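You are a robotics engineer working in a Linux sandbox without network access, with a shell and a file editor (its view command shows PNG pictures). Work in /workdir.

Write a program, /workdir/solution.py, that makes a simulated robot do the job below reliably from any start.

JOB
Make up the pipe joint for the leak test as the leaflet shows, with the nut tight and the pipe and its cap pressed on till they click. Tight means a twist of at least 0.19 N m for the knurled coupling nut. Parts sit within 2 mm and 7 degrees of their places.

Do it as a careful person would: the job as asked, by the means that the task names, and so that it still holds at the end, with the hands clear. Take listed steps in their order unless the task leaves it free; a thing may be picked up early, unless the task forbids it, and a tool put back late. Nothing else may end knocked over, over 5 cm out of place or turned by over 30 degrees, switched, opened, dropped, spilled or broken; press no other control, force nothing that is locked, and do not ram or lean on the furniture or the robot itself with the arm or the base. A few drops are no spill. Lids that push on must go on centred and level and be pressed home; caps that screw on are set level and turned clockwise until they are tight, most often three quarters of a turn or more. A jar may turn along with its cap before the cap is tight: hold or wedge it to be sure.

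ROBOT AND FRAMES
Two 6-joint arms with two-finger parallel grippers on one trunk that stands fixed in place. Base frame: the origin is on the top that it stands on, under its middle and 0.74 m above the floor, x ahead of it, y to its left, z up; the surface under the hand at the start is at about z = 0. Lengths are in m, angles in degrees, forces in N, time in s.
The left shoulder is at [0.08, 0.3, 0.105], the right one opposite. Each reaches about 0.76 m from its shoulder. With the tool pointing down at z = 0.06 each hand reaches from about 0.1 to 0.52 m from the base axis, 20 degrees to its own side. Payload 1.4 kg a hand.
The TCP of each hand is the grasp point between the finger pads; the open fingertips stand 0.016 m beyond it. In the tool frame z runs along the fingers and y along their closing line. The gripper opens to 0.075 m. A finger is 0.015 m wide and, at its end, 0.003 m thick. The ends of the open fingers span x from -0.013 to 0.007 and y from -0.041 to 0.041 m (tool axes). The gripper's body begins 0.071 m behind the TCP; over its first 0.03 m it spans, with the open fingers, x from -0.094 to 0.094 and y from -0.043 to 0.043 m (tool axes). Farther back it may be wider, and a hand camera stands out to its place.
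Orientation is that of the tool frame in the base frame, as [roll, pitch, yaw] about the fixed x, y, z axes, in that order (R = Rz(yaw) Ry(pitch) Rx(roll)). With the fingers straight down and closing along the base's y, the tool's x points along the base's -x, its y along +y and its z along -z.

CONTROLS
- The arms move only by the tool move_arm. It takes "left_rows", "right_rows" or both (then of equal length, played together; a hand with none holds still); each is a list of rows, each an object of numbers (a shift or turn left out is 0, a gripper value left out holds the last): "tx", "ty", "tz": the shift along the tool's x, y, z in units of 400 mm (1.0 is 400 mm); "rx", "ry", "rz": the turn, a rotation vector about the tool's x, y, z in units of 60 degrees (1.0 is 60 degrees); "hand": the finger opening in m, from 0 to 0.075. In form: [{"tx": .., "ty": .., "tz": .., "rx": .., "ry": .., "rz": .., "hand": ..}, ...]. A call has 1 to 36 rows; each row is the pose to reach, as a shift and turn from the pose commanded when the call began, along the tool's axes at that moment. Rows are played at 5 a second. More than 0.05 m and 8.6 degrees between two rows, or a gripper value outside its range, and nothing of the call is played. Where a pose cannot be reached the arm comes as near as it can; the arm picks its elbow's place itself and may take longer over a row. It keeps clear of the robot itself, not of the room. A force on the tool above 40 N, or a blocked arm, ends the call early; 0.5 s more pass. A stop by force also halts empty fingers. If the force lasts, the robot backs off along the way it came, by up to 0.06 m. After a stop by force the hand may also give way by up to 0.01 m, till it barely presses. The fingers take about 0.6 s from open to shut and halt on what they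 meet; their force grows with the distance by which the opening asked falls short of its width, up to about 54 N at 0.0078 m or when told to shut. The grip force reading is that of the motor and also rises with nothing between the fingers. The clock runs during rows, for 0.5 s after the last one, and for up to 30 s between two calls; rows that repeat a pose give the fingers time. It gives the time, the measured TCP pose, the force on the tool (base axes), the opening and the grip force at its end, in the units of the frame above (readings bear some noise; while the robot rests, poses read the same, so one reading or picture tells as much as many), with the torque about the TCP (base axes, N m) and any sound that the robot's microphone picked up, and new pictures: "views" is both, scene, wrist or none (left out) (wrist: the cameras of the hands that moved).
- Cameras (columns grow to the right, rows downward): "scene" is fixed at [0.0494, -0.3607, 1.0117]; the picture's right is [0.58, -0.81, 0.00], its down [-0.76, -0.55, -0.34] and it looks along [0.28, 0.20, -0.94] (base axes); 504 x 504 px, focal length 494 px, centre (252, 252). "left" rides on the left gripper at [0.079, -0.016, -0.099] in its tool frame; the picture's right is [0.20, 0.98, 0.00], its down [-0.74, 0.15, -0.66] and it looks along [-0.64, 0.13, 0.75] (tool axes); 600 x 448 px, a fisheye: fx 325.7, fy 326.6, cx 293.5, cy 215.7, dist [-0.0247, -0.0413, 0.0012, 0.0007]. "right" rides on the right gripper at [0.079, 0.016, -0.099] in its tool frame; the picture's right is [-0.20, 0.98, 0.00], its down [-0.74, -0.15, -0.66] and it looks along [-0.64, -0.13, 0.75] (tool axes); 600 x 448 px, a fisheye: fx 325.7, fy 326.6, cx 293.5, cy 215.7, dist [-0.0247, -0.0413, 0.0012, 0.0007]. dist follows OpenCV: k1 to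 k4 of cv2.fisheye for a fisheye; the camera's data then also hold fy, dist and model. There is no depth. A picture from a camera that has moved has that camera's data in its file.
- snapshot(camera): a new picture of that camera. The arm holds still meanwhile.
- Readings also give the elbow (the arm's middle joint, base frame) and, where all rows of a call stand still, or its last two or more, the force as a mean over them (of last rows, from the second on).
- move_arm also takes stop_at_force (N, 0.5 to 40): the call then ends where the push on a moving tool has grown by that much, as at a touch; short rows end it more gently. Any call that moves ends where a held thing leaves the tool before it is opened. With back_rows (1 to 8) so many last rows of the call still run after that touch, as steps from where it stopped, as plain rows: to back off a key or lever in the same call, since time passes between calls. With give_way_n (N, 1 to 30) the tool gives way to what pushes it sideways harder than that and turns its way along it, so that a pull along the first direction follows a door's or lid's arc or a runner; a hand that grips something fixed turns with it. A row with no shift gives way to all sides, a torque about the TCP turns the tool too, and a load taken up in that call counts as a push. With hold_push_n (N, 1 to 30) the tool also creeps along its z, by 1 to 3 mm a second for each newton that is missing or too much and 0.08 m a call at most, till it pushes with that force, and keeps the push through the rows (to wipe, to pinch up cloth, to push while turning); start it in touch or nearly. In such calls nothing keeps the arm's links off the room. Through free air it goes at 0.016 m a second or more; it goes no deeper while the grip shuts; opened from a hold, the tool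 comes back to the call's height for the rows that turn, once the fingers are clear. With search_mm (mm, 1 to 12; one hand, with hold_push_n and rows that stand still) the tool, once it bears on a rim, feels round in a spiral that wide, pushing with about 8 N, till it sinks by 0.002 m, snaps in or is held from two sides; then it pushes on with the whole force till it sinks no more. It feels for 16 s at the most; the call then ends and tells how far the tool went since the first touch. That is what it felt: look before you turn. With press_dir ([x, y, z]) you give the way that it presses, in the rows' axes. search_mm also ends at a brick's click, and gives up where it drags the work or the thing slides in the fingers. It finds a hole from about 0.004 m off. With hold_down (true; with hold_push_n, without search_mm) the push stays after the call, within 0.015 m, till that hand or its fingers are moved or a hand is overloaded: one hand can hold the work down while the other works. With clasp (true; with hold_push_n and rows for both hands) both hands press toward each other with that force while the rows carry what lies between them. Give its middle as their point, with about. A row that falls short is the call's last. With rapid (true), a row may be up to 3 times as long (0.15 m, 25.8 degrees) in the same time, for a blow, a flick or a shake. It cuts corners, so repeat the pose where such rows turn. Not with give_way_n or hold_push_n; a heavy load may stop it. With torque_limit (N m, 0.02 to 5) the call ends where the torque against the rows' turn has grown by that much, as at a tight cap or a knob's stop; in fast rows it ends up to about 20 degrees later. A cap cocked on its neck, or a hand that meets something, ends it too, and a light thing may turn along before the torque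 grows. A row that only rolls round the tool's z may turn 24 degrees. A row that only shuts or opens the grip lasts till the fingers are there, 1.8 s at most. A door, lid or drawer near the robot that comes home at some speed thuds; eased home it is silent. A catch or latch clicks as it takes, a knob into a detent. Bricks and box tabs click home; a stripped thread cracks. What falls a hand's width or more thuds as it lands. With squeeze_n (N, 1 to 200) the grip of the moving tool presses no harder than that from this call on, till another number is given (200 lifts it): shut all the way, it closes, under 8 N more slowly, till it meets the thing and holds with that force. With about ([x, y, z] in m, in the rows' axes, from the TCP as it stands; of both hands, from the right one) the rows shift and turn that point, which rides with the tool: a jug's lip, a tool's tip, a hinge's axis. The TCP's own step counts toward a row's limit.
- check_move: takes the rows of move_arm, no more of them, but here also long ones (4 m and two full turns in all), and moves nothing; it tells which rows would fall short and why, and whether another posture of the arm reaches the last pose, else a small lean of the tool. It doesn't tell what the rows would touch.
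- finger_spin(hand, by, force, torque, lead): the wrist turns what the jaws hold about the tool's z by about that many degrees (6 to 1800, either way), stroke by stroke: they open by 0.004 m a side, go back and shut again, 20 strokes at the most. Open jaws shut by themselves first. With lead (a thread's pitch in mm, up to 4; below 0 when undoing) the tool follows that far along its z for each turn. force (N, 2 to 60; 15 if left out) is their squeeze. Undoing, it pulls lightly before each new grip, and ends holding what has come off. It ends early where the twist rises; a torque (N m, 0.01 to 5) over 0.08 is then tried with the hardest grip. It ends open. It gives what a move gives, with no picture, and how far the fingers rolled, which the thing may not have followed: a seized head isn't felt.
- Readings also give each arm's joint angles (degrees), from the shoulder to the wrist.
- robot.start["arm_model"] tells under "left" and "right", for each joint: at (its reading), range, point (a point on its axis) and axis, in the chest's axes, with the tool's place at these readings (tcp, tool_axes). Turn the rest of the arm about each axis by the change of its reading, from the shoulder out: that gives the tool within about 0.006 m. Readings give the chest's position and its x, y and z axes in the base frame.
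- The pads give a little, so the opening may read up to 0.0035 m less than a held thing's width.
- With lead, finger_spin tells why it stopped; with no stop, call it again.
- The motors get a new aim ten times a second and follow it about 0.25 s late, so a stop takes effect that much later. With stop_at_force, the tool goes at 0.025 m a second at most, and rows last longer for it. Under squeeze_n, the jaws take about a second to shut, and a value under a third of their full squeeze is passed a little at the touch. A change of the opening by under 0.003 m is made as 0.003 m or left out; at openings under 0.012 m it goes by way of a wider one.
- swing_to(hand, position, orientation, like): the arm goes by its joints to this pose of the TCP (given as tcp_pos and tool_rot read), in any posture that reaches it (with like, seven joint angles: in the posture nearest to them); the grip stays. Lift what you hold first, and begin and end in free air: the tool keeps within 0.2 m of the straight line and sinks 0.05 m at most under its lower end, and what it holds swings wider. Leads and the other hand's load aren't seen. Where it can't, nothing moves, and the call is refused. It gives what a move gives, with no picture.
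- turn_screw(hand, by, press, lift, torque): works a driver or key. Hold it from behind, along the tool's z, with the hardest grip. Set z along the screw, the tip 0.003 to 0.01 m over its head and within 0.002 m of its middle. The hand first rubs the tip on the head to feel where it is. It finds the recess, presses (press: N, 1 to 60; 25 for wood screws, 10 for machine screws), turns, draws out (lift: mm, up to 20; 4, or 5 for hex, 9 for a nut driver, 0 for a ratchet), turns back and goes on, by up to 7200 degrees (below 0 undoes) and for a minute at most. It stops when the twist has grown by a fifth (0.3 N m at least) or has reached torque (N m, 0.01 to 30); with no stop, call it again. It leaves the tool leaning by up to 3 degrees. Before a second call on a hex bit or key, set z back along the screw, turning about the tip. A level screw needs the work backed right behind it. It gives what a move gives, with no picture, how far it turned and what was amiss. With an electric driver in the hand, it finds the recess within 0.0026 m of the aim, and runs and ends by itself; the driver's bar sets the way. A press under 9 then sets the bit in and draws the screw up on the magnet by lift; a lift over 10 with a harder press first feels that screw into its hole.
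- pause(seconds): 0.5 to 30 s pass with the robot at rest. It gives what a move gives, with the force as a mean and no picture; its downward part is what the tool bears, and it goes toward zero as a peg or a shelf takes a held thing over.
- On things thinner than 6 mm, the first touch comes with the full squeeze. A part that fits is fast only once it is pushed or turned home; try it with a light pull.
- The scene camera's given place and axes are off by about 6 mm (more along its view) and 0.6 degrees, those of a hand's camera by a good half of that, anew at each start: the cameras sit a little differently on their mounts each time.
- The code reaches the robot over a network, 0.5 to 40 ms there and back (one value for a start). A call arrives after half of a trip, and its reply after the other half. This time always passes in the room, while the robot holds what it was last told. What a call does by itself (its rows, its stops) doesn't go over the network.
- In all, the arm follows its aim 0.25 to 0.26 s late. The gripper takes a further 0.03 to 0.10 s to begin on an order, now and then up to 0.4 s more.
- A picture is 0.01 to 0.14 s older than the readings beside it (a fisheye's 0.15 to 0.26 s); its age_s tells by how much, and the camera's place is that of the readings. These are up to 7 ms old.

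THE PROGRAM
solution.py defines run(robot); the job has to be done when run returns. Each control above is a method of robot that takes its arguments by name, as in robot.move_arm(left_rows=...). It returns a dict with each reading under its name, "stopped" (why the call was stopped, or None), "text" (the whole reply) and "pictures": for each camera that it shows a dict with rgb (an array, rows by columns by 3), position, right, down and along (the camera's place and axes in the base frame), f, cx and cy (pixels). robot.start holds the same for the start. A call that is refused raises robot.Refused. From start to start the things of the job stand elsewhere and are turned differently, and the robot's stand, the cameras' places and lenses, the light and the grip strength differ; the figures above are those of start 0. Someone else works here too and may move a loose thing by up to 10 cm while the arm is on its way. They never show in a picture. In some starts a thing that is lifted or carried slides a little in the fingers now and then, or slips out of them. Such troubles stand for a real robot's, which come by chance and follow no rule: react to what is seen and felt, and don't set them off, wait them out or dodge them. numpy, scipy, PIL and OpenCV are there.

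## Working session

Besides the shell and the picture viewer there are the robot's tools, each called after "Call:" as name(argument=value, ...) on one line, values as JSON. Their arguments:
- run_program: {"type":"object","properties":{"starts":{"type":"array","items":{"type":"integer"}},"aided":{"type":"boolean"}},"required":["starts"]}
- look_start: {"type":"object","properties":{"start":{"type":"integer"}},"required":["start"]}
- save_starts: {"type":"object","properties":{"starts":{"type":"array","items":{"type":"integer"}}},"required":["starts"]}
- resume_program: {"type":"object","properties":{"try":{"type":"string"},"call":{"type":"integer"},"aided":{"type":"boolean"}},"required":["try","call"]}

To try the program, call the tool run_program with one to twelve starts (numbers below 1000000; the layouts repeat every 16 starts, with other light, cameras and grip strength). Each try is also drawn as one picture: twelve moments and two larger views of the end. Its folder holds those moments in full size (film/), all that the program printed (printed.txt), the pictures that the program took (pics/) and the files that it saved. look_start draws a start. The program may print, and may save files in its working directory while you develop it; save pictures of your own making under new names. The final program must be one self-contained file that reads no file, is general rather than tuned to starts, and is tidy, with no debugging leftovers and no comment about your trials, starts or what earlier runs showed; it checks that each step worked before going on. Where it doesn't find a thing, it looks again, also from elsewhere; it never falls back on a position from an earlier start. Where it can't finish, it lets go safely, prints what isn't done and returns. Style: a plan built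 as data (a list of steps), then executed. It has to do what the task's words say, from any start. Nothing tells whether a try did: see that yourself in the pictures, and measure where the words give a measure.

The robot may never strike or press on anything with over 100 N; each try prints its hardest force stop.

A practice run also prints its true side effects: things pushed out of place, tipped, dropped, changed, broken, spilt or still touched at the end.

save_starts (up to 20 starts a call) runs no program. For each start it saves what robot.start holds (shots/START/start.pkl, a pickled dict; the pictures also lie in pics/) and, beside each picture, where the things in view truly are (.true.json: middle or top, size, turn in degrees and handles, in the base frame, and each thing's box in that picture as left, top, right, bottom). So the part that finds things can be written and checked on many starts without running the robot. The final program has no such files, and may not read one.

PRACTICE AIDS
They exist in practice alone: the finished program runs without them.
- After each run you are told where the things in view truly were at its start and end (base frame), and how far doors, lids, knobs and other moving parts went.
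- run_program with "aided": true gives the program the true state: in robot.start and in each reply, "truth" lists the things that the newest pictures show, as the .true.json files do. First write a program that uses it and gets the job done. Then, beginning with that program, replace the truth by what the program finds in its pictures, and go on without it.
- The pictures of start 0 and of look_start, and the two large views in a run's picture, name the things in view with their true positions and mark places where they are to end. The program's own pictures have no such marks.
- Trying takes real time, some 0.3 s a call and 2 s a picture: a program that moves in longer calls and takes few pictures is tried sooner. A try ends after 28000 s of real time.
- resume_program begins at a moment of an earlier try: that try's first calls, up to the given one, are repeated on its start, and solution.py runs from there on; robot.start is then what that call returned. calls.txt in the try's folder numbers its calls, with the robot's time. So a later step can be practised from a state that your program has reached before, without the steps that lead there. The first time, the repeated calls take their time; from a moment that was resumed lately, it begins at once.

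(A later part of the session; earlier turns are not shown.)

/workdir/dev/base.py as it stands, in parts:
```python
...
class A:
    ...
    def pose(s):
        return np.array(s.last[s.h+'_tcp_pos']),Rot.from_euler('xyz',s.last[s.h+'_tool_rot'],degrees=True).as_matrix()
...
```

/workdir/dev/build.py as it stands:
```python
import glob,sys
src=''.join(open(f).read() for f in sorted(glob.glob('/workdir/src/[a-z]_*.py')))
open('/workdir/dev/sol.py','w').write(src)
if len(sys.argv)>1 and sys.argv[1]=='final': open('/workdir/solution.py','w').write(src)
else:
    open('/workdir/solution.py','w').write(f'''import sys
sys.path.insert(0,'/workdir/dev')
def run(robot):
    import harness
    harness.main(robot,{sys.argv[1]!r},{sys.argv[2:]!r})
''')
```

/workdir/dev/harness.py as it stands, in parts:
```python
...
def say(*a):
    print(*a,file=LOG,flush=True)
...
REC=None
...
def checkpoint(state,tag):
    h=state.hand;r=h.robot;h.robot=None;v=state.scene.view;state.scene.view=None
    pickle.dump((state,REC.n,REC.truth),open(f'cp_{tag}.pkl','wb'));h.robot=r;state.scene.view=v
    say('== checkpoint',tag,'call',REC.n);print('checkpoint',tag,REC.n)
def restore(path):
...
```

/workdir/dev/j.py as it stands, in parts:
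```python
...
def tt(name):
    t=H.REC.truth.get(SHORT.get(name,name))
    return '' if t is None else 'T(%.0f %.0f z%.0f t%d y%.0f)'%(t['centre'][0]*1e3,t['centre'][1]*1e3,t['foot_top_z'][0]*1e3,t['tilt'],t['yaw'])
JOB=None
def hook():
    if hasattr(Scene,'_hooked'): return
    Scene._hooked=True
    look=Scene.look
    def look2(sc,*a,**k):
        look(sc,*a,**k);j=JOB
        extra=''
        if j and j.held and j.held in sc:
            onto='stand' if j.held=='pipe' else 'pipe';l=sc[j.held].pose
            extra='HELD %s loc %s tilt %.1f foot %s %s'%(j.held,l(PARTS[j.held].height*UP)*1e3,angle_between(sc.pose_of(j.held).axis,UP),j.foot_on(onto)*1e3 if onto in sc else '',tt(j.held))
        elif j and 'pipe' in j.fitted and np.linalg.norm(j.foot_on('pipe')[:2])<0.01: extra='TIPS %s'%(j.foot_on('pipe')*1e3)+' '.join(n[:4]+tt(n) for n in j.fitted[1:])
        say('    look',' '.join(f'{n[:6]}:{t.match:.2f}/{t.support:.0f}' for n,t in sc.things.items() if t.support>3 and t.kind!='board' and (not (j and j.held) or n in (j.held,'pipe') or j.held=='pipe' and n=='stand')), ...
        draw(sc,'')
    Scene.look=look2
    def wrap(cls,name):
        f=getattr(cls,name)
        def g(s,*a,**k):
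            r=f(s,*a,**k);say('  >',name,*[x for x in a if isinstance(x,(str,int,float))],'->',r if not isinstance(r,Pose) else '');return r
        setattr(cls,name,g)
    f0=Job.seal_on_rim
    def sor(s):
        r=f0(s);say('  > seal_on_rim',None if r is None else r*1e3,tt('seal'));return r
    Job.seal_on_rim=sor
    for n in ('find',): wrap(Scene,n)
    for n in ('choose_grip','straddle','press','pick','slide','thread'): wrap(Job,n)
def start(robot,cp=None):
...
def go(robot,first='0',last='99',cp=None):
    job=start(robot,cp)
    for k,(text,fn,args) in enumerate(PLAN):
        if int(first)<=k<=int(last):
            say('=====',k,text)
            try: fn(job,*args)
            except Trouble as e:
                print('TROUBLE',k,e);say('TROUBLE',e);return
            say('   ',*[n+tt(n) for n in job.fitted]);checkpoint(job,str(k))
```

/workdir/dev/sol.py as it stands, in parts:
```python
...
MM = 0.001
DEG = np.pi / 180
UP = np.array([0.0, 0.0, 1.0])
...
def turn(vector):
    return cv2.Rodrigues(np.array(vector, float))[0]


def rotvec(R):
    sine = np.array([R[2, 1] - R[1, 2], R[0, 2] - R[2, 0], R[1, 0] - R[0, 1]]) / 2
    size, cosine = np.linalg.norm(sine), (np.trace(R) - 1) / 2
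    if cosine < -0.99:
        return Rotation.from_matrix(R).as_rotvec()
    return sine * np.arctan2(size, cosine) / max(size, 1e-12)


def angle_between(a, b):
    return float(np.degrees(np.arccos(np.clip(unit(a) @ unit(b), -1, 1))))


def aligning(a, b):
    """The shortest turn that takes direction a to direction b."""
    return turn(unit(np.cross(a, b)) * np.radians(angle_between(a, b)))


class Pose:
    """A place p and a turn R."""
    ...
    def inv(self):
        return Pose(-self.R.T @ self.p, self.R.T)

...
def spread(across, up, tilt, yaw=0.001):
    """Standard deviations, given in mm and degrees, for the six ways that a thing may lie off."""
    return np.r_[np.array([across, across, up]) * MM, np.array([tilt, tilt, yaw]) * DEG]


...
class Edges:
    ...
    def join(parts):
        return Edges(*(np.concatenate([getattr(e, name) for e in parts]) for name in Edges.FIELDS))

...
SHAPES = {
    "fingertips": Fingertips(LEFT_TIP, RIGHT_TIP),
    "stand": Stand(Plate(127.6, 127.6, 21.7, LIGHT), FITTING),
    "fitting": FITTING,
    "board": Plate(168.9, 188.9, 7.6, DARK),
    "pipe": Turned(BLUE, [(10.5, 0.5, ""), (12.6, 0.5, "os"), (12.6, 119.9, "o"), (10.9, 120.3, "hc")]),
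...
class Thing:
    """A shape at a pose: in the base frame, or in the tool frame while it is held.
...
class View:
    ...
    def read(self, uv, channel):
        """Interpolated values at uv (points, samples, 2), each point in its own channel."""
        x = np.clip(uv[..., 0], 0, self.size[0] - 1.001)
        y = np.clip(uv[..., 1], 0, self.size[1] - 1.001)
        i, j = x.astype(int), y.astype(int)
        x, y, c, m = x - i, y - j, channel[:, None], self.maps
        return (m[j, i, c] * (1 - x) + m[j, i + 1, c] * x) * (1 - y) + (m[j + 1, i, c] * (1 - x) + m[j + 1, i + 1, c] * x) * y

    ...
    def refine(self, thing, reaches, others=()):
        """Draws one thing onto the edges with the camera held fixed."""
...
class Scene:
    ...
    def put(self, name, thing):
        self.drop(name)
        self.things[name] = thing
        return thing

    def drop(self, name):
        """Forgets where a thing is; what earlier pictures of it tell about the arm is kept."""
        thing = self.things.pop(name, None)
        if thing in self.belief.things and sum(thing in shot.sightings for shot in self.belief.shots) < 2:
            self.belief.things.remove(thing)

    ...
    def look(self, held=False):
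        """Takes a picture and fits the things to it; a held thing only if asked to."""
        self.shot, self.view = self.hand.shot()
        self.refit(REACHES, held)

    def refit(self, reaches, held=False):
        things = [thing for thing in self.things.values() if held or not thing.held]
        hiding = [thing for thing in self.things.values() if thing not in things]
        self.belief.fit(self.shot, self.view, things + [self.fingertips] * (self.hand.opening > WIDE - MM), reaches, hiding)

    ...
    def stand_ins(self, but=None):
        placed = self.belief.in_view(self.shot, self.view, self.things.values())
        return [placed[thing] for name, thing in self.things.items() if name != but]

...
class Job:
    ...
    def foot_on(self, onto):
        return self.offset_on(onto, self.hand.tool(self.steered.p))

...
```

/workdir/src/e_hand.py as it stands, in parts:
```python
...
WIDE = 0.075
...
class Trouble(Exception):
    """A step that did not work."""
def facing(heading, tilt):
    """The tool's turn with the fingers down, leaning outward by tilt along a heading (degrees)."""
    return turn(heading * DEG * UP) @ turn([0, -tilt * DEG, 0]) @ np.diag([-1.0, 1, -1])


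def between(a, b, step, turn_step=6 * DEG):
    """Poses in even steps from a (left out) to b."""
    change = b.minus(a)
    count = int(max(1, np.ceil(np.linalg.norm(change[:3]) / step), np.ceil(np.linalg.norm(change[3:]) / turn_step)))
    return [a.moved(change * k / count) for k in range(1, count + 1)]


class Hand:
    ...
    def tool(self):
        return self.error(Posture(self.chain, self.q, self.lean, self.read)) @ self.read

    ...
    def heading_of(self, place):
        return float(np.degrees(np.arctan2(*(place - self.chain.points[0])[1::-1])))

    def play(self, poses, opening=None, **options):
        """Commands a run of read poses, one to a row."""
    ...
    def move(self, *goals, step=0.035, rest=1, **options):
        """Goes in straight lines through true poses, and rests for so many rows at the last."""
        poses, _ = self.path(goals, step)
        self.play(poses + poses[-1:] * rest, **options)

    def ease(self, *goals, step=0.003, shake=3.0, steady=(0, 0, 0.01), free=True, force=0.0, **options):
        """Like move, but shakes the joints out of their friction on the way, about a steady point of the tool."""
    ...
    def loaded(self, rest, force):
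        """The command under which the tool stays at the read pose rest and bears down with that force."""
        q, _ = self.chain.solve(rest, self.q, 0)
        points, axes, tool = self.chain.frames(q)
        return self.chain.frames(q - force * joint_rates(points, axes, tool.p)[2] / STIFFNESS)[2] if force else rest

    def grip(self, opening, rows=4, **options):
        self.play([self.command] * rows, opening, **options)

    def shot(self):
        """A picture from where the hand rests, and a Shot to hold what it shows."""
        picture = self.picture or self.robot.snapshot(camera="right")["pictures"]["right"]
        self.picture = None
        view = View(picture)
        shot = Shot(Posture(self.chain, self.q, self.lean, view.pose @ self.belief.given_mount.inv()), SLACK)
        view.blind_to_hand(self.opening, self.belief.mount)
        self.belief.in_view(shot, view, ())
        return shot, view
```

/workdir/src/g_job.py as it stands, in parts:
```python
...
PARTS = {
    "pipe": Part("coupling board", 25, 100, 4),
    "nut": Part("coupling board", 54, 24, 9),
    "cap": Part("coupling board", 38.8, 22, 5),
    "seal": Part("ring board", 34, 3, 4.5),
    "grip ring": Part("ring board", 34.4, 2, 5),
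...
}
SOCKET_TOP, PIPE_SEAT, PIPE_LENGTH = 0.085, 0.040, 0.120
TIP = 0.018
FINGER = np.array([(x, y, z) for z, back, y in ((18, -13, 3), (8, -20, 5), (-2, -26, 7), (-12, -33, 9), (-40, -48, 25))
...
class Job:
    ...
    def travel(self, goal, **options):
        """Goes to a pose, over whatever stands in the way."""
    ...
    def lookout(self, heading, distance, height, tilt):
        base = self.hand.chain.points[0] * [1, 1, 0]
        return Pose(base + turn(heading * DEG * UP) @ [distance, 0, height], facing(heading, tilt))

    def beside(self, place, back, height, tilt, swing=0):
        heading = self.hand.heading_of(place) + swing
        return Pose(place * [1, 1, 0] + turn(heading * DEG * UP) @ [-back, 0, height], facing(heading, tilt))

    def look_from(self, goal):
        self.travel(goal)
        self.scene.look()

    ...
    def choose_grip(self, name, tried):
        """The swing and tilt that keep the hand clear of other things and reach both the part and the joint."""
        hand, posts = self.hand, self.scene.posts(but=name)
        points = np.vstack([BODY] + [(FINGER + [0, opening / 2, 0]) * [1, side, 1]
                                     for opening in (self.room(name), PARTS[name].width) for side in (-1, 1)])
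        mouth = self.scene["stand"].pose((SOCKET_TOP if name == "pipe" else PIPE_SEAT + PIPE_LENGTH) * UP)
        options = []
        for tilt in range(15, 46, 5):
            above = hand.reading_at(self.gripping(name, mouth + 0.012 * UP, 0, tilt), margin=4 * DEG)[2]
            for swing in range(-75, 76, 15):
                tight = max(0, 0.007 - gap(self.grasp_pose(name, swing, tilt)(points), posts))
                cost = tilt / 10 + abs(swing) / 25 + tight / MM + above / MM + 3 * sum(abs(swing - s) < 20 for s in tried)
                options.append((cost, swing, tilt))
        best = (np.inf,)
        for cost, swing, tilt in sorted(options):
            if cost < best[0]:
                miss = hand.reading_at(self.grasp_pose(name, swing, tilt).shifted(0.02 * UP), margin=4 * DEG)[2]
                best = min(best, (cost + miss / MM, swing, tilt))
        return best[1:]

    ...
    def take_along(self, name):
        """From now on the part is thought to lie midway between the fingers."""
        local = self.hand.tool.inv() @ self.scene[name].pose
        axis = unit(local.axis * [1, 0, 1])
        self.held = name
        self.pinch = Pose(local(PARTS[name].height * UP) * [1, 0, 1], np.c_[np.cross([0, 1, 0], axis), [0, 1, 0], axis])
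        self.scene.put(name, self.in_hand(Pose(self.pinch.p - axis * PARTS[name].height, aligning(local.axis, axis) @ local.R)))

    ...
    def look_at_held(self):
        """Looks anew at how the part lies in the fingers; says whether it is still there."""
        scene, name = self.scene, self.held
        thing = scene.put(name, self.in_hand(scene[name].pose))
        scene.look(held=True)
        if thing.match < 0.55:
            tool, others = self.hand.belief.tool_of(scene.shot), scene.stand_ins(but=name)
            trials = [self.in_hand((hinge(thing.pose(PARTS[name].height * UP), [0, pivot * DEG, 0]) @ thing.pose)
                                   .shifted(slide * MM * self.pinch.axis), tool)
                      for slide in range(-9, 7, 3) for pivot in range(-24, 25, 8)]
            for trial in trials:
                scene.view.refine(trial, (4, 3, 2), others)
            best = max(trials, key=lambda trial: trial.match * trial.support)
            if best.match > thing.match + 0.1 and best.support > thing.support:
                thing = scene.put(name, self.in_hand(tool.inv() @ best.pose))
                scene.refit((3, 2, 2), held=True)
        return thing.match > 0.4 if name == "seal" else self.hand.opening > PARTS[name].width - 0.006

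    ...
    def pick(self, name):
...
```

```bash
cd /workdir; cat > src/h_joint.py <<'E'

    # ---- setting on; heights are over the table, along the joint's axis

    @property
    def axis(self):
        """The foot of the joint's axis: that of the pipe, once it is in."""
        if "pipe" in self.fitted:
            return self.scene["pipe"].pose @ Pose(-SEATS["pipe"] * UP)
        return self.scene["stand"].pose

    @property
    def steered(self):
        """In the tool frame: the foot of the held part, or else the point between the fingertips."""
        return self.scene[self.held].pose if self.held else Pose([0.004, 0, TIP], facing(0, 15).T)

    def aim(self, height, offset=(0, 0)):
        """The tool's pose that puts the steered point at that height, square to the axis."""
        local, base = self.steered, self.axis
        heading = self.hand.heading_of(base.p)
        R = facing(heading, np.degrees(np.arctan2(-local.axis[0], -local.axis[2])))
        R = aligning(R @ local.axis, base.axis) @ R
        return Pose(base(height * UP) + turn(heading * DEG * UP) @ [*offset, 0] - R @ local.p, R)

    def on_axis(self, point):
        """Where a point is against the axis: outward from the arm's base, to the left, and up."""
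        base = self.axis
        height = (point - base.p) @ base.axis
        return turn(-self.hand.heading_of(base.p) * DEG * UP) @ (point - base(height * UP)) + height * UP

    @property
    def place(self):
        return self.on_axis(self.hand.tool(self.steered.p))

    def bring(self, height, offset=(0, 0), **options):
        """Eases the steered point to a place on the axis, and returns where it has got to."""
        self.hand.ease(self.aim(height, offset), steady=self.steered.p, views="wrist", **options)
        self.scene.look()
        if self.held and self.held != "seal" and not self.hand.holds(PARTS[self.held].width):
            raise Trouble(f"the {self.held} slipped out")
        return self.place

    def check_held(self):
        if not self.look_at_held():
            raise Trouble(f"the {self.held} slipped out")

    def hover(self, height, offset=(0, 0), within=0.5 * MM):
        for _ in range(4):
            if np.linalg.norm(self.bring(height, offset)[:2] - offset) < within:
                break

    def fetch(self, name, mouth):
        """Picks a part up and carries it to above a mouth at that height."""
        self.pick(name)
        self.travel(self.aim(mouth + 0.015))
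        self.check_held()

    def thread(self, mouth, force=0.0):
        """Feels the held part into a mouth at that height."""
        for count, offset in enumerate(PECKS):
            if count % 3 == 1:
                self.hand.move(self.aim(mouth + 0.012), step=0.005, views="wrist")
                self.check_held()
            self.hover(mouth + 0.003, offset)
            place = self.bring(mouth - 0.006, offset, step=0.0015, free=False)
            if place[2] > mouth - 0.003 and force:
                place = self.bring(mouth - 0.006, offset, step=0.0015, free=False, force=force)
            if place[2] < mouth - 0.003:
                return
        raise Trouble(f"the {self.held} would not go on")

    def slide(self, floor, force=0.0, most=26):
        """Pushes down to that height with as much force as it takes, up to most; returns the height reached."""
        height = self.place[2]
        while height > floor + MM and force <= most:
            goal = max(floor, height - 0.016)
            height, before = self.bring(goal, shake=2.5, free=False, force=force)[2], height
            force = force + 4 if before - height < (before - goal) / 2 else max(0.0, min(force + 2, self.hand.force[2]))
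        self.bring(height, free=False)
        return height

    def press(self):
        """Presses the held part down till it clicks; says whether it did."""
        hand = self.hand
        hand.sounds = ""
        for force in (3, 6, 10, 15, 20, 25, 30, 34):
            rest = hand.read if force == 3 else Pose(np.r_[rest.p[:2], hand.read.p[2]], rest.R)
            hand.play(between(hand.command, hand.loaded(rest, force), 0.003, 1 * DEG) + [hand.loaded(rest, force)])
            if "snap" in hand.sounds or "click" in hand.sounds:
                break
        hand.play(between(hand.command, Pose(np.r_[rest.p[:2], hand.read.p[2]], rest.R), 0.005, 2 * DEG))
        return "snap" in hand.sounds or "click" in hand.sounds

    def let_go(self):
        name, self.held = self.held, None
        self.hand.grip(min(WIDE, PARTS[name].width + 0.012))
        self.scene.drop(name)

    def tamp(self, top, floor, opening, most):
        """Pushes what lies on the axis down with the fingertips, from its top to floor; returns the height reached."""
        self.hover(top + 0.005, within=0.8 * MM)
        self.hand.grip(opening)
        height = self.slide(floor, 8, most)
        self.hand.move(self.aim(height + 0.006), step=0.003)
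        self.hand.grip(0.05)
        return height

    def view_joint(self):
        self.look_from(self.beside(self.axis.p, 0.03, 0.225 if "cap" in self.fitted else 0.2, 15))

    def rise_of(self, name):
        """Looks for a part on the axis; returns how far above its seat it is, or None."""
        scene, base = self.scene, self.scene["stand"].pose
        scene.drop(name)
        self.look_from(self.beside(base.p, 0.03, 0.225 if name == "cap" else 0.2, 15))
        others = scene.stand_ins()
        fits = [Thing(name, base @ Pose((SEATS[name] + rise) * UP), spread(0.3, 3, 0.5)) for rise in np.arange(0, 0.03, 0.003)]
        for fit in fits:
            scene.view.refine(fit, (4, 3, 2), others)
        best = max(fits, key=lambda fit: fit.match * fit.support)
        if best.match < 0.45:
            return None
        height = (best.pose.p - base.p) @ base.axis
        thing = scene.put(name, Thing(name, base @ Pose(height * UP), spread(0.3, 1.5, 0.4)))
        scene.refit((3, 2, 2))
        return (thing.pose.p - base.p) @ base.axis - SEATS[name]

    def confirm(self, name, rise=0.0, within=2.5 * MM):
        seen = self.rise_of(name)
        if seen is None or abs(seen - rise) > within:
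            raise Trouble(f"the {name} is not in its place")
        self.fitted.append(name)

    # ---- the steps

    def fit_pipe(self):
        self.fetch("pipe", SOCKET_TOP)
        self.thread(SOCKET_TOP)
        self.slide(SEATS["pipe"] + 0.002, most=4)
        if not self.press():
            raise Trouble("the pipe did not click")
        self.let_go()
        self.confirm("pipe")

    def seal_on_rim(self):
        """How far off the axis the seal lies on the pipe's rim; None if it is not there."""
        scene = self.scene
        seal = scene.put("seal", Thing("seal", self.axis @ Pose(RIM_SEAT * UP), spread(2, 0.4, 5)))
        scene.look()
        if seal.match > 0.45 and angle_between(seal.pose.axis, UP) < 10:
            return self.on_axis(seal.pose(PARTS["seal"].height * UP))[:2]

    def lay_seal(self):
        self.fetch("seal", PIPE_TOP)
        for tries_left in (2, 1, 0):
            self.hover(PIPE_TOP + 0.002)
            self.bring(RIM_SEAT - 0.3 * MM, step=0.0015, free=False)
            self.let_go()
            offset = self.seal_on_rim()
            if offset is None:
                raise Trouble("the seal did not stay on the pipe")
            if np.linalg.norm(offset) < 2 * MM or not tries_left:
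                break
            self.hand.grip(self.seal_pinch - 1.2 * MM)
            self.take_along("seal")
        self.view_joint()
        if self.seal_on_rim() is None:
            raise Trouble("the seal did not stay on the pipe")
        self.fitted.append("seal")

    def fit_thrust_ring(self):
        scene = self.scene
        offset = self.on_axis(scene["seal"].pose(PARTS["seal"].height * UP))[:2]
        self.fetch("thrust ring", PIPE_TOP + 0.005)
        scene.drop("seal")
        for force in (22, 26, 30, 32):
            self.hover(PIPE_TOP + 0.007, offset)
            self.bring(PIPE_TOP + 0.004, offset, step=0.0015, free=False)
            height = self.bring(PIPE_TOP + 0.002, offset / 2, shake=2.5, free=False, force=force)[2]
            if height < PIPE_TOP + 0.001:
                break
        if height > PIPE_TOP - 0.004:
            self.thread(PIPE_TOP - 0.001, 14)
        height = self.slide(SOCKET_TOP + 0.002, 10)
        self.let_go()
        top = SEATS["thrust ring"] + SHAPES["thrust ring"].height
        if self.tamp(height + SHAPES["thrust ring"].height, top, 0.0275, 24) > top + 0.004:
            raise Trouble("the seal and the thrust ring did not go home")
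        self.fitted.append("thrust ring")

    def fit_grip_ring(self):
        self.fetch("grip ring", PIPE_TOP)
        self.thread(PIPE_TOP)
        self.slide(SEATS["grip ring"] + 0.005, most=12)
        self.let_go()
        self.confirm("grip ring")

    def set_nut(self):
        self.fetch("nut", PIPE_TOP)
        self.thread(PIPE_TOP)
        self.scene.drop("grip ring")
        self.slide(SEATS["nut"] + THREAD, most=8)
        self.let_go()
        self.confirm("nut", THREAD)

    def upright(self, height, tilt=0):
        """The tool's pose with the TCP at that height on the axis."""
        return Pose(self.axis(height * UP), facing(self.hand.heading_of(self.axis.p), tilt))

    def tighten(self):
        hand = self.hand
        hand.move(self.upright(0.185, 12), self.upright(0.13, 5), self.upright(0.107), step=0.015, opening=WIDE, views="wrist")
        self.scene.look()
        hand.ease(self.upright(0.107))
        middle = hand.command

        def roll(angle, push=0.0):
            start = rotvec((middle.inv() @ hand.command).R)[2] / DEG
            angles = np.linspace(start, angle, int(abs(angle - start) / 8) + 2)[1:]
            hand.play([middle @ Pose(push * UP, turn(a * DEG * UP)) for a in np.r_[angles, angle]])
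            return rotvec((middle.inv() @ hand.read).R)[2] / DEG

        stiff = 0
        for _ in range(12):
            hand.grip(0.066, rows=2)
            aim = angle = roll(-80)
            hand.grip(0, rows=3)
            while aim < 75 and hand.torque[2] < TIGHT and stiff < 7:
                aim += 4 if hand.torque[2] > 0.14 or stiff else 20
                angle = roll(aim, 0.004)
                stiff += hand.torque[2] > 0.3
            if hand.torque[2] >= TIGHT or stiff >= 7:
                break
        else:
            raise Trouble("the nut did not come tight")
        roll(angle)
        hand.grip(WIDE)
        roll(0)
        hand.move(self.upright(0.13, 5), self.upright(0.185, 12), step=0.015)
        self.fitted.remove("nut")
        self.confirm("nut")

    def fit_liner(self):
        self.fetch("liner", PIPE_TOP)
        self.thread(PIPE_TOP, 14)
        height = self.slide(SEATS["liner"] + 0.008, 10)
        self.let_go()
        self.tamp(height + SHAPES["liner"].height, SEATS["liner"] + SHAPES["liner"].height + 0.5 * MM, 0.017, 26)
        self.confirm("liner")

    def fit_cap(self):
        self.fetch("cap", PIPE_TOP + 0.003)
        self.thread(PIPE_TOP + 0.002)
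        self.scene.drop("liner")
        self.slide(SEATS["cap"] + 0.002, most=4)
        if not self.press():
            raise Trouble("the cap did not click")
        self.let_go()
        self.confirm("cap")

    def retire(self):
        self.travel(self.lookout(0, 0.2, 0.22, 12))


PLAN = [
    ("find the stand", Job.find_stand),
    ("press the pipe into the socket", Job.fit_pipe),
    ("lay the seal on the pipe", Job.lay_seal),
    ("push the seal home with the thrust ring", Job.fit_thrust_ring),
    ("put the grip ring on", Job.fit_grip_ring),
    ("set the nut on", Job.set_nut),
    ("screw the nut tight", Job.tighten),
    ("push the liner in", Job.fit_liner),
    ("press the cap on", Job.fit_cap),
    ("take the hand away", Job.retire),
]


def run(robot):
    job = Job(robot)
    for number, (text, action) in enumerate(PLAN):
        try:
            action(job)
        except (Trouble, robot.Refused) as trouble:
            print(f"Stopped: {trouble}. Not done: " + "; ".join(text for text, _ in PLAN[number:]) + ".")
            return
    print("The joint is made up.")
E
python - <<'E'
s=open('/workdir/src/g_job.py').read()
s=s.replace('''SOCKET_TOP, PIPE_SEAT, PIPE_LENGTH = 0.085, 0.040, 0.120
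''','''# The height of each part's foot in the finished joint.
SEATS = {"pipe": 0.040, "seal": 0.070, "thrust ring": 0.075, "grip ring": 0.087, "nut": 0.067, "liner": 0.136, "cap": 0.138}
SOCKET_TOP, PIPE_TOP, RIM_SEAT, THREAD = 0.085, 0.160, 0.1587, 0.009
TIGHT = 0.45
PECKS = np.array([(0, 0), (0, 0), (0.9, 0), (-0.9, 0), (0, 0.8), (0, -0.8), (1.8, 0), (-1.8, 0), (0.9, 0.8),
                  (-0.9, -0.8), (0.9, -0.8), (-0.9, 0.8)]) * MM
''').replace("PIPE_SEAT + PIPE_LENGTH","PIPE_TOP").replace("self.hand.opening > PARTS[name].width - 0.006","self.hand.holds(PARTS[name].width)")
open('/workdir/src/g_job.py','w').write(s)
s=open('/workdir/src/e_hand.py').read()
s=s.replace('''    def shot(self):''','''    def holds(self, width):
        return self.opening > width - 0.006

    def shot(self):''')
open('/workdir/src/e_hand.py','w').write(s)
s=open('/workdir/dev/j.py').read()
s=s.replace("onto='stand' if j.held=='pipe' else 'pipe';","").replace("j.foot_on(onto)*1e3 if onto in sc else ''","j.place*1e3").replace("j.foot_on('pipe')","j.place")
s=s.replace("' '.join(n[:4]+tt(n) for n in j.fitted[1:])","' '.join(n[:4]+tt(n) for n in PARTS if n!='pipe' and n in NOW)")
s=s.replace("JOB=None\n","JOB=None;NOW=[]\nSTEP={3:['seal','thrust ring'],7:['liner'],2:['seal']}\n")
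s=s.replace("for k,(text,fn,args) in enumerate(PLAN):","for k,(text,fn) in enumerate(PLAN):").replace("fn(job,*args)","NOW[:]=STEP.get(k,[]);fn(job)")
s=s.replace("'slide','thread')","'slide','thread','rise_of','tamp')")
s=s.replace("say('   ',*[n+tt(n) for n in job.fitted]);checkpoint(job,str(k))","say('   ',*[n+tt(n) for n in job.fitted[-2:]]);checkpoint(job,str(k))")
open('/workdir/dev/j.py','w').write(s)
s=open('/workdir/dev/harness.py').read()
s=s.replace(";print('checkpoint',tag,REC.n)","")
open('/workdir/dev/harness.py','w').write(s)
E
python dev/build.py j.go 0 9
```

```text
(no output)
```

Call:
run_program(starts=[0,1,3,4,5,6], aided=true)

```text
start 0: the program ran to its end; ended at 780 s after 305 calls; force stops 0; side effects: none; picture: runs/039_start0/film.png
truly, at the start (base frame, m): fitting stand middle [0.38, -0.2, 0.043], turned -90.0 degrees; rubber seal middle [0.35, 0.04, 0.023], turned -90.0 degrees; thrust ring middle [0.382, 0.107, 0.014], turned 161.0 degrees; grip ring middle [0.44, 0.04, 0.023], turned -90.0 degrees; pipe liner middle [0.44, 0.12, 0.022], turned -90.0 degrees; marked pipe middle [0.434, -0.521, 0.068], turned -91.0 degrees; knurled coupling nut middle [0.346, -0.444, 0.029], turned -91.0 degrees; push-on cap middle [0.436, -0.44, 0.031], turned -91.0 degrees; coupling board middle [0.385, -0.48, 0.014], turned -91.0 degrees; pipe joint leaflet middle [0.62, -0.204, 0.133], turned -92.0 degrees; ring board middle [0.395, 0.08, 0.012], turned -90.0 degrees
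truly, at the end (base frame, m): fitting stand middle [0.38, -0.2, 0.043], turned -90.0 degrees; rubber seal middle [0.367, -0.2, 0.073], turned -123.0 degrees; thrust ring middle [0.367, -0.2, 0.081], turned -175.0 degrees; grip ring middle [0.367, -0.2, 0.093], turned -145.0 degrees; pipe liner middle [0.367, -0.2, 0.15], turned -120.0 degrees; marked pipe middle [0.367, -0.2, 0.1], turned -41.0 degrees; knurled coupling nut middle [0.367, -0.2, 0.088], turned -46.0 degrees; push-on cap middle [0.367, -0.2, 0.161], turned -52.0 degrees; ring board middle [0.395, 0.08, 0.012], turned -90.0 degrees; coupling board middle [0.385, -0.48, 0.014], turned -91.0 degrees; pipe joint leaflet middle [0.62, -0.204, 0.133], turned -92.0 degrees

start 1: the program ran to its end; ended at 366 s after 135 calls; force stops 3, the hardest at 40 N; side effects: none; picture: runs/039_start1/film.png
truly, at the start (base frame, m): fitting stand middle [0.38, -0.2, 0.043], turned -90.0 degrees; rubber seal middle [0.35, 0.04, 0.023], turned -90.0 degrees; thrust ring middle [0.35, 0.12, 0.022], turned -90.0 degrees; grip ring middle [0.44, 0.04, 0.023], turned -90.0 degrees; pipe liner middle [0.407, 0.112, 0.022], turned -146.0 degrees; marked pipe middle [0.424, -0.535, 0.068], turned -95.0 degrees; knurled coupling nut middle [0.342, -0.452, 0.029], turned -95.0 degrees; push-on cap middle [0.345, -0.526, 0.031], turned 75.0 degrees; coupling board middle [0.378, -0.491, 0.014], turned -95.0 degrees; ring board middle [0.395, 0.08, 0.012], turned -90.0 degrees
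truly, at the end (base frame, m): fitting stand middle [0.38, -0.2, 0.043], turned -90.0 degrees; rubber seal middle [0.367, -0.2, 0.074], turned -123.0 degrees; thrust ring middle [0.367, -0.2, 0.082], turned -128.0 degrees; grip ring middle [0.431, 0.047, 0.024], turned -80.0 degrees; pipe liner middle [0.406, 0.118, 0.022], turned -145.0 degrees; knurled coupling nut middle [0.342, -0.452, 0.029], turned -95.0 degrees; push-on cap middle [0.345, -0.526, 0.031], turned 75.0 degrees; ring board middle [0.395, 0.086, 0.012], turned -88.0 degrees; pipe joint leaflet middle [0.614, -0.18, 0.133], turned -89.0 degrees
TROUBLE 4 the grip ring could not be picked up

start 3: the program ran to its end; ended at 630 s after 259 calls; force stops 0; side effects: none; picture: runs/039_start3/film.png
truly, at the start (base frame, m): fitting stand middle [0.28, -0.2, 0.043], turned -90.0 degrees; rubber seal middle [0.25, 0.04, 0.023], turned -90.0 degrees; thrust ring middle [0.25, 0.12, 0.022], turned -90.0 degrees; grip ring middle [0.34, 0.04, 0.023], turned -90.0 degrees; pipe liner middle [0.302, 0.126, 0.022], turned -116.0 degrees; marked pipe middle [0.337, -0.523, 0.068], turned -100.0 degrees; knurled coupling nut middle [0.281, -0.529, 0.029], turned -103.0 degrees; push-on cap middle [0.352, -0.444, 0.031], turned -100.0 degrees; coupling board middle [0.295, -0.474, 0.014], turned -100.0 degrees; ring board middle [0.295, 0.08, 0.012], turned -90.0 degrees
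truly, at the end (base frame, m): fitting stand middle [0.28, -0.2, 0.043], turned -90.0 degrees; thrust ring middle [0.267, -0.2, 0.081], turned -114.0 degrees; grip ring middle [0.267, -0.2, 0.093], turned -116.0 degrees; pipe liner middle [0.267, -0.2, 0.15], turned -123.0 degrees; marked pipe middle [0.267, -0.2, 0.1], turned -35.0 degrees; knurled coupling nut middle [0.267, -0.2, 0.088], turned -29.0 degrees; push-on cap middle [0.267, -0.2, 0.161], turned -48.0 degrees; ring board middle [0.295, 0.08, 0.012], turned -90.0 degrees; coupling board middle [0.295, -0.475, 0.014], turned -100.0 degrees; pipe joint leaflet middle [0.529, -0.193, 0.133], turned -88.0 degrees

start 4: the program ran to its end; ended at 678 s after 270 calls; force stops 0; side effects: none; picture: runs/039_start4/film.png
truly, at the start (base frame, m): fitting stand middle [0.38, -0.2, 0.043], turned -90.0 degrees; rubber seal middle [0.35, 0.04, 0.023], turned -90.0 degrees; thrust ring middle [0.35, 0.12, 0.022], turned -90.0 degrees; grip ring middle [0.44, 0.04, 0.023], turned -90.0 degrees; pipe liner middle [0.399, 0.136, 0.022], turned 95.0 degrees; marked pipe middle [0.443, -0.52, 0.068], turned -96.0 degrees; knurled coupling nut middle [0.342, -0.499, 0.029], turned -146.0 degrees; push-on cap middle [0.44, -0.47, 0.031], turned -95.0 degrees; coupling board middle [0.397, -0.475, 0.014], turned -96.0 degrees; ring board middle [0.395, 0.08, 0.012], turned -90.0 degrees
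truly, at the end (base frame, m): fitting stand middle [0.38, -0.2, 0.043], turned -90.0 degrees; rubber seal middle [0.367, -0.199, 0.073], turned -119.0 degrees; thrust ring middle [0.367, -0.2, 0.081], turned -123.0 degrees; grip ring middle [0.366, -0.199, 0.093], turned -116.0 degrees; pipe liner middle [0.367, -0.2, 0.15], turned 61.0 degrees; marked pipe middle [0.367, -0.2, 0.1], turned -59.0 degrees; knurled coupling nut middle [0.367, -0.2, 0.088], turned -67.0 degrees; push-on cap middle [0.367, -0.2, 0.161], turned -54.0 degrees; ring board middle [0.395, 0.08, 0.012], turned -90.0 degrees; coupling board middle [0.397, -0.476, 0.014], turned -96.0 degrees; pipe joint leaflet middle [0.621, -0.15, 0.133], turned -87.0 degrees

start 5: the program ran to its end; ended at 649 s after 258 calls; force stops 0; side effects: none; picture: runs/039_start5/film.png
truly, at the start (base frame, m): fitting stand middle [0.38, -0.2, 0.043], turned -90.0 degrees; rubber seal middle [0.35, 0.04, 0.023], turned -90.0 degrees; thrust ring middle [0.35, 0.12, 0.022], turned -90.0 degrees; grip ring middle [0.44, 0.04, 0.023], turned -90.0 degrees; pipe liner middle [0.41, 0.091, 0.022], turned -107.0 degrees; marked pipe middle [0.438, -0.526, 0.068], turned -87.0 degrees; knurled coupling nut middle [0.339, -0.529, 0.029], turned 148.0 degrees; push-on cap middle [0.396, -0.445, 0.031], turned -157.0 degrees; coupling board middle [0.385, -0.489, 0.014], turned -87.0 degrees; ring board middle [0.395, 0.08, 0.012], turned -90.0 degrees
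truly, at the end (base frame, m): fitting stand middle [0.38, -0.2, 0.043], turned -90.0 degrees; rubber seal middle [0.368, -0.2, 0.073], turned -122.0 degrees; thrust ring middle [0.367, -0.2, 0.081], turned -126.0 degrees; grip ring middle [0.367, -0.2, 0.093], turned -115.0 degrees; pipe liner middle [0.367, -0.2, 0.15], turned -139.0 degrees; marked pipe middle [0.367, -0.2, 0.1], turned -37.0 degrees; knurled coupling nut middle [0.367, -0.2, 0.088], turned -153.0 degrees; push-on cap middle [0.367, -0.2, 0.161], turned -115.0 degrees; ring board middle [0.395, 0.08, 0.012], turned -90.0 degrees; coupling board middle [0.385, -0.488, 0.014], turned -86.0 degrees; pipe joint leaflet middle [0.627, -0.241, 0.133], turned -91.0 degrees

start 6: the program ran to its end; ended at 565 s after 246 calls; force stops 0; side effects: none; picture: runs/039_start6/film.png
truly, at the start (base frame, m): fitting stand middle [0.33, -0.2, 0.043], turned -90.0 degrees; rubber seal middle [0.3, 0.04, 0.023], turned -90.0 degrees; thrust ring middle [0.3, 0.12, 0.022], turned -90.0 degrees; grip ring middle [0.39, 0.04, 0.023], turned -90.0 degrees; pipe liner middle [0.375, 0.107, 0.022], turned -166.0 degrees; marked pipe middle [0.397, -0.519, 0.068], turned -95.0 degrees; knurled coupling nut middle [0.319, -0.487, 0.029], turned -45.0 degrees; push-on cap middle [0.404, -0.439, 0.031], turned -95.0 degrees; coupling board middle [0.35, -0.475, 0.014], turned -95.0 degrees; pipe joint leaflet middle [0.584, -0.161, 0.133], turned -89.0 degrees; ring board middle [0.345, 0.08, 0.012], turned -90.0 degrees
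truly, at the end (base frame, m): fitting stand middle [0.33, -0.2, 0.043], turned -90.0 degrees; rubber seal middle [0.317, -0.2, 0.073], turned -124.0 degrees; thrust ring middle [0.318, -0.2, 0.081], turned -128.0 degrees; grip ring middle [0.317, -0.2, 0.093], turned -114.0 degrees; pipe liner middle [0.375, 0.107, 0.022], turned -166.0 degrees; marked pipe middle [0.317, -0.2, 0.1], turned -43.0 degrees; knurled coupling nut middle [0.317, -0.2, 0.088], turned 10.0 degrees; push-on cap middle [0.403, -0.439, 0.031], turned -95.0 degrees; ring board middle [0.345, 0.08, 0.012], turned -90.0 degrees; pipe joint leaflet middle [0.584, -0.161, 0.133], turned -89.0 degrees
TROUBLE 7 the liner could not be picked up
```

```bash
cd /workdir; for d in runs/039_*; do echo $d; grep -E "TROUBLE|Error|thud|stopped|> (pick|rise_of|seal_on_rim|tamp|press|straddle)" $d/log.txt | cut -c1-150| sed 's/move_arm.*stopped/stopped/' | tr '\n' ';' | sed 's/  */ /g; s/\(\.[0-9]\{4\}\)[0-9]*/\1/g'; echo; done
```

```text
runs/039_start0
 > straddle pipe 0 15 -> True; > pick pipe -> None; > press -> True; > rise_of pipe -> 0.0004; > straddle seal 0 15 -> True; > pick seal -> None; > seal_on_rim [ 1.37 -1.58] T(369 -201 z157 t5 y-123); > seal_on_rim [ 2.42 -1.61] T(369 -201 z157 t6 y-122); > seal_on_rim [ 0.06 -0.98] T(369 -201 z157 t5 y-121); > seal_on_rim [ 1.92 -1.17] T(369 -201 z157 t5 y-121); > straddle thrust ring -60 20 -> True; > pick thrust ring -> None; > tamp 0.0998 0.0869 0.0275 24 -> 0.0882; > straddle grip ring 0 15 -> False; > straddle grip ring 30 15 -> True; > pick grip ring -> None; > rise_of grip ring -> -0.0005; > straddle nut 0 15 -> True; > pick nut -> None; > rise_of nut -> 0.0097; > rise_of nut -> 0.0004; > straddle liner 0 30 -> True; > pick liner -> None; > tamp 0.1720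 0.1636 0.017 26 -> 0.1643; > rise_of liner -> 0.0005; > straddle cap 0 15 -> True; > pick cap -> None; > press -> True; > rise_of cap -> -0.0003;
runs/039_start1
 > straddle pipe 0 15 -> True; > pick pipe -> None; > press -> True; > rise_of pipe -> 0.0001; > straddle seal 0 15 -> True; > pick seal -> None; > seal_on_rim [-0.55 -0.29] T(368 -200 z158 t1 y-123); > seal_on_rim [ 0.26 -0.6 ] T(368 -200 z158 t1 y-123); > straddle thrust ring 0 15 -> True; > pick thrust ring -> None; > tamp 0.0977 0.0869 0.0275 24 -> 0.0872; > straddle grip ring 0 15 -> False; > straddle grip ring -30 15 -> False; > straddle grip ring 30 15 -> False; > straddle grip ring -60 15 -> False;#109 stopped; > straddle grip ring 60 15 -> False;#115 move_arm 8 {} t 320.1 [0.4617, 0.0821, 0.0695] F [4.7, 4.4, 0.4] T [-0.05, 0.03, 0.0] o 0.0484 0.1 stops so far: 2, the hardest at 40 N | stoppe; > straddle grip ring 0 15 -> False; > straddle grip ring -30 15 -> False;#129 move_arm 11 {'views': 'wrist'} t 351.3 [0.4445, 0.0773, 0.0951] F [6.3, 5.5, 1.2] T [-0.02, 0.03, 0.0] o 0.0745 0.1 stops so far: 3, the hardest; > straddle grip ring 30 15 -> False;TROUBLE the grip ring could not be picked up;
runs/039_start3
 > straddle pipe 0 15 -> True; > pick pipe -> None; > press -> True; > rise_of pipe -> 0.0001; > straddle seal 0 15 -> True; > pick seal -> None; > seal_on_rim [-1.1 0.22] T(266 -200 z158 t1 y-125); > seal_on_rim [-1.38 0.28] T(266 -200 z158 t1 y-125); > straddle thrust ring -15 15 -> True; > pick thrust ring -> None; > tamp 0.0973 0.0869 0.0275 24 -> 0.0874; > straddle grip ring 0 15 -> True; > pick grip ring -> None; > rise_of grip ring -> 6.7861e-07; > straddle nut 0 15 -> True; > pick nut -> None; > rise_of nut -> 0.0091; > rise_of nut -> 6.6364e-05; > straddle liner -30 15 -> True; > pick liner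 -> None; > tamp 0.1711 0.1636 0.017 26 -> 0.1639; > rise_of liner -> 0.0010; > straddle cap 0 15 -> True; > pick cap -> None; > press -> True; > rise_of cap -> 0.0002;
runs/039_start4
 > straddle pipe 0 15 -> True; > pick pipe -> None; > press -> True; > rise_of pipe -> -0.0007; > straddle seal 0 15 -> True; > pick seal -> None; > seal_on_rim [-0.01 0.29] T(369 -199 z155 t7 y-121); > seal_on_rim [0.34 0.38] T(369 -199 z155 t7 y-121); > straddle thrust ring 0 15 -> True; > pick thrust ring -> None; > tamp 0.0998 0.0869 0.0275 24 -> 0.0875; > straddle grip ring 0 15 -> True; > pick grip ring -> None; > rise_of grip ring -> -0.0002; > straddle nut 0 15 -> False; > straddle nut -30 15 -> True; > pick nut -> None; > rise_of nut -> 0.0089; > rise_of nut -> -0.0001; > straddle liner 0 30 -> True; > pick liner -> None; > tamp 0.1718 0.1636 0.017 26 -> 0.1644; > rise_of liner -> 0.0007; > straddle cap 0 15 -> True; > pick cap -> None; > press -> True; > rise_of cap -> 1.9076e-05;
runs/039_start5
 > straddle pipe 0 15 -> True; > pick pipe -> None; > press -> True; > rise_of pipe -> -0.0006; > straddle seal 0 15 -> True; > pick seal -> None; > seal_on_rim [0.06 0.39] T(369 -199 z158 t3 y-122); > seal_on_rim [2.47 0.27] T(369 -199 z158 t3 y-122); > straddle thrust ring 0 15 -> True; > pick thrust ring -> None; > tamp 0.1589 0.0869 0.0275 24 -> 0.0877; > straddle grip ring 0 15 -> True; > pick grip ring -> None; > rise_of grip ring -> 6.4584e-05; > straddle nut 0 15 -> True; > pick nut -> None; > rise_of nut -> 0.0088; > rise_of nut -> -6.6001e-05; > straddle liner 0 20 -> True; > pick liner -> None; > tamp 0.1715 0.1636 0.017 26 -> 0.1643; > rise_of liner -> 0.0004; > straddle cap 0 15 -> True; > pick cap -> None; > press -> True; > rise_of cap -> -0.0005;
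runs/039_start6
 > straddle pipe 0 15 -> True; > pick pipe -> None; > press -> True; > rise_of pipe -> -0.0002; > straddle seal 0 15 -> True; > pick seal -> None; > seal_on_rim [ 0.49 -0.91] T(318 -200 z158 t2 y-123); > seal_on_rim [ 0.38 -0.24] T(318 -200 z158 t2 y-123); > straddle thrust ring 0 15 -> True; > pick thrust ring -> None; > tamp 0.0995 0.0869 0.0275 24 -> 0.0870; > straddle grip ring 0 15 -> True; > pick grip ring -> None; > rise_of grip ring -> 0.0005; > straddle nut 0 15 -> True; > pick nut -> None; > rise_of nut -> 0.0098; > rise_of nut -> 0.0005; > straddle liner -15 20 -> False; > straddle liner 15 35 -> False; > straddle liner 45 35 -> False; > straddle liner -45 20 -> False; > straddle liner 15 30 -> False; > straddle liner -15 30 -> False; > straddle liner 45 30 -> False; > straddle liner -45 40 -> False;TROUBLE the liner could not be picked up;
```

```bash
cd /workdir; ls; wc -l src/*; ls dev; ls runs | tail -12
```

```text
dev
pics
runs
shots
solution.py
src
start0
   97 src/a_head.py
  231 src/b_shapes.py
  269 src/c_vision.py
  204 src/d_belief.py
  149 src/e_hand.py
  138 src/f_scene.py
  244 src/g_job.py
  286 src/h_joint.py
 1618 total
__pycache__
base.py
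build.py
bundle.py
cam.py
errm.py
fit_003_start3.pkl
fit_004_start1.pkl
fit_004_start10.pkl
fit_004_start7.pkl
fitb1.0_003_start3.pkl
fitb1.0_004_start1.pkl
fitb1.0_004_start10.pkl
fitb1.0_004_start7.pkl
fitb1.1_003_start3.pkl
fitb1.1_004_start1.pkl
fitb1.1_004_start10.pkl
fitb1.1_004_start7.pkl
fitb2.2_003_start3.pkl
fitb2.2_004_start1.pkl
fitb2.2_004_start10.pkl
fitb2.2_004_start7.pkl
harness.py
j.py
kin.py
l2.py
lg.sh
lib.py
o1.txt
o2.txt
off.py
ov.py
p1.py
p2.py
p3.py
r1.py
raw.py
sheet.py
sol.py
t1.py
t2.py
t3.py
t4.py
t5.py
x1.py
x2.py
x3.py
x4.py
x5.py
x6.py
033_start2
034_start2
035_start2
036_start2
037_start2
038_start2
039_start0
039_start1
039_start3
039_start4
039_start5
039_start6
```

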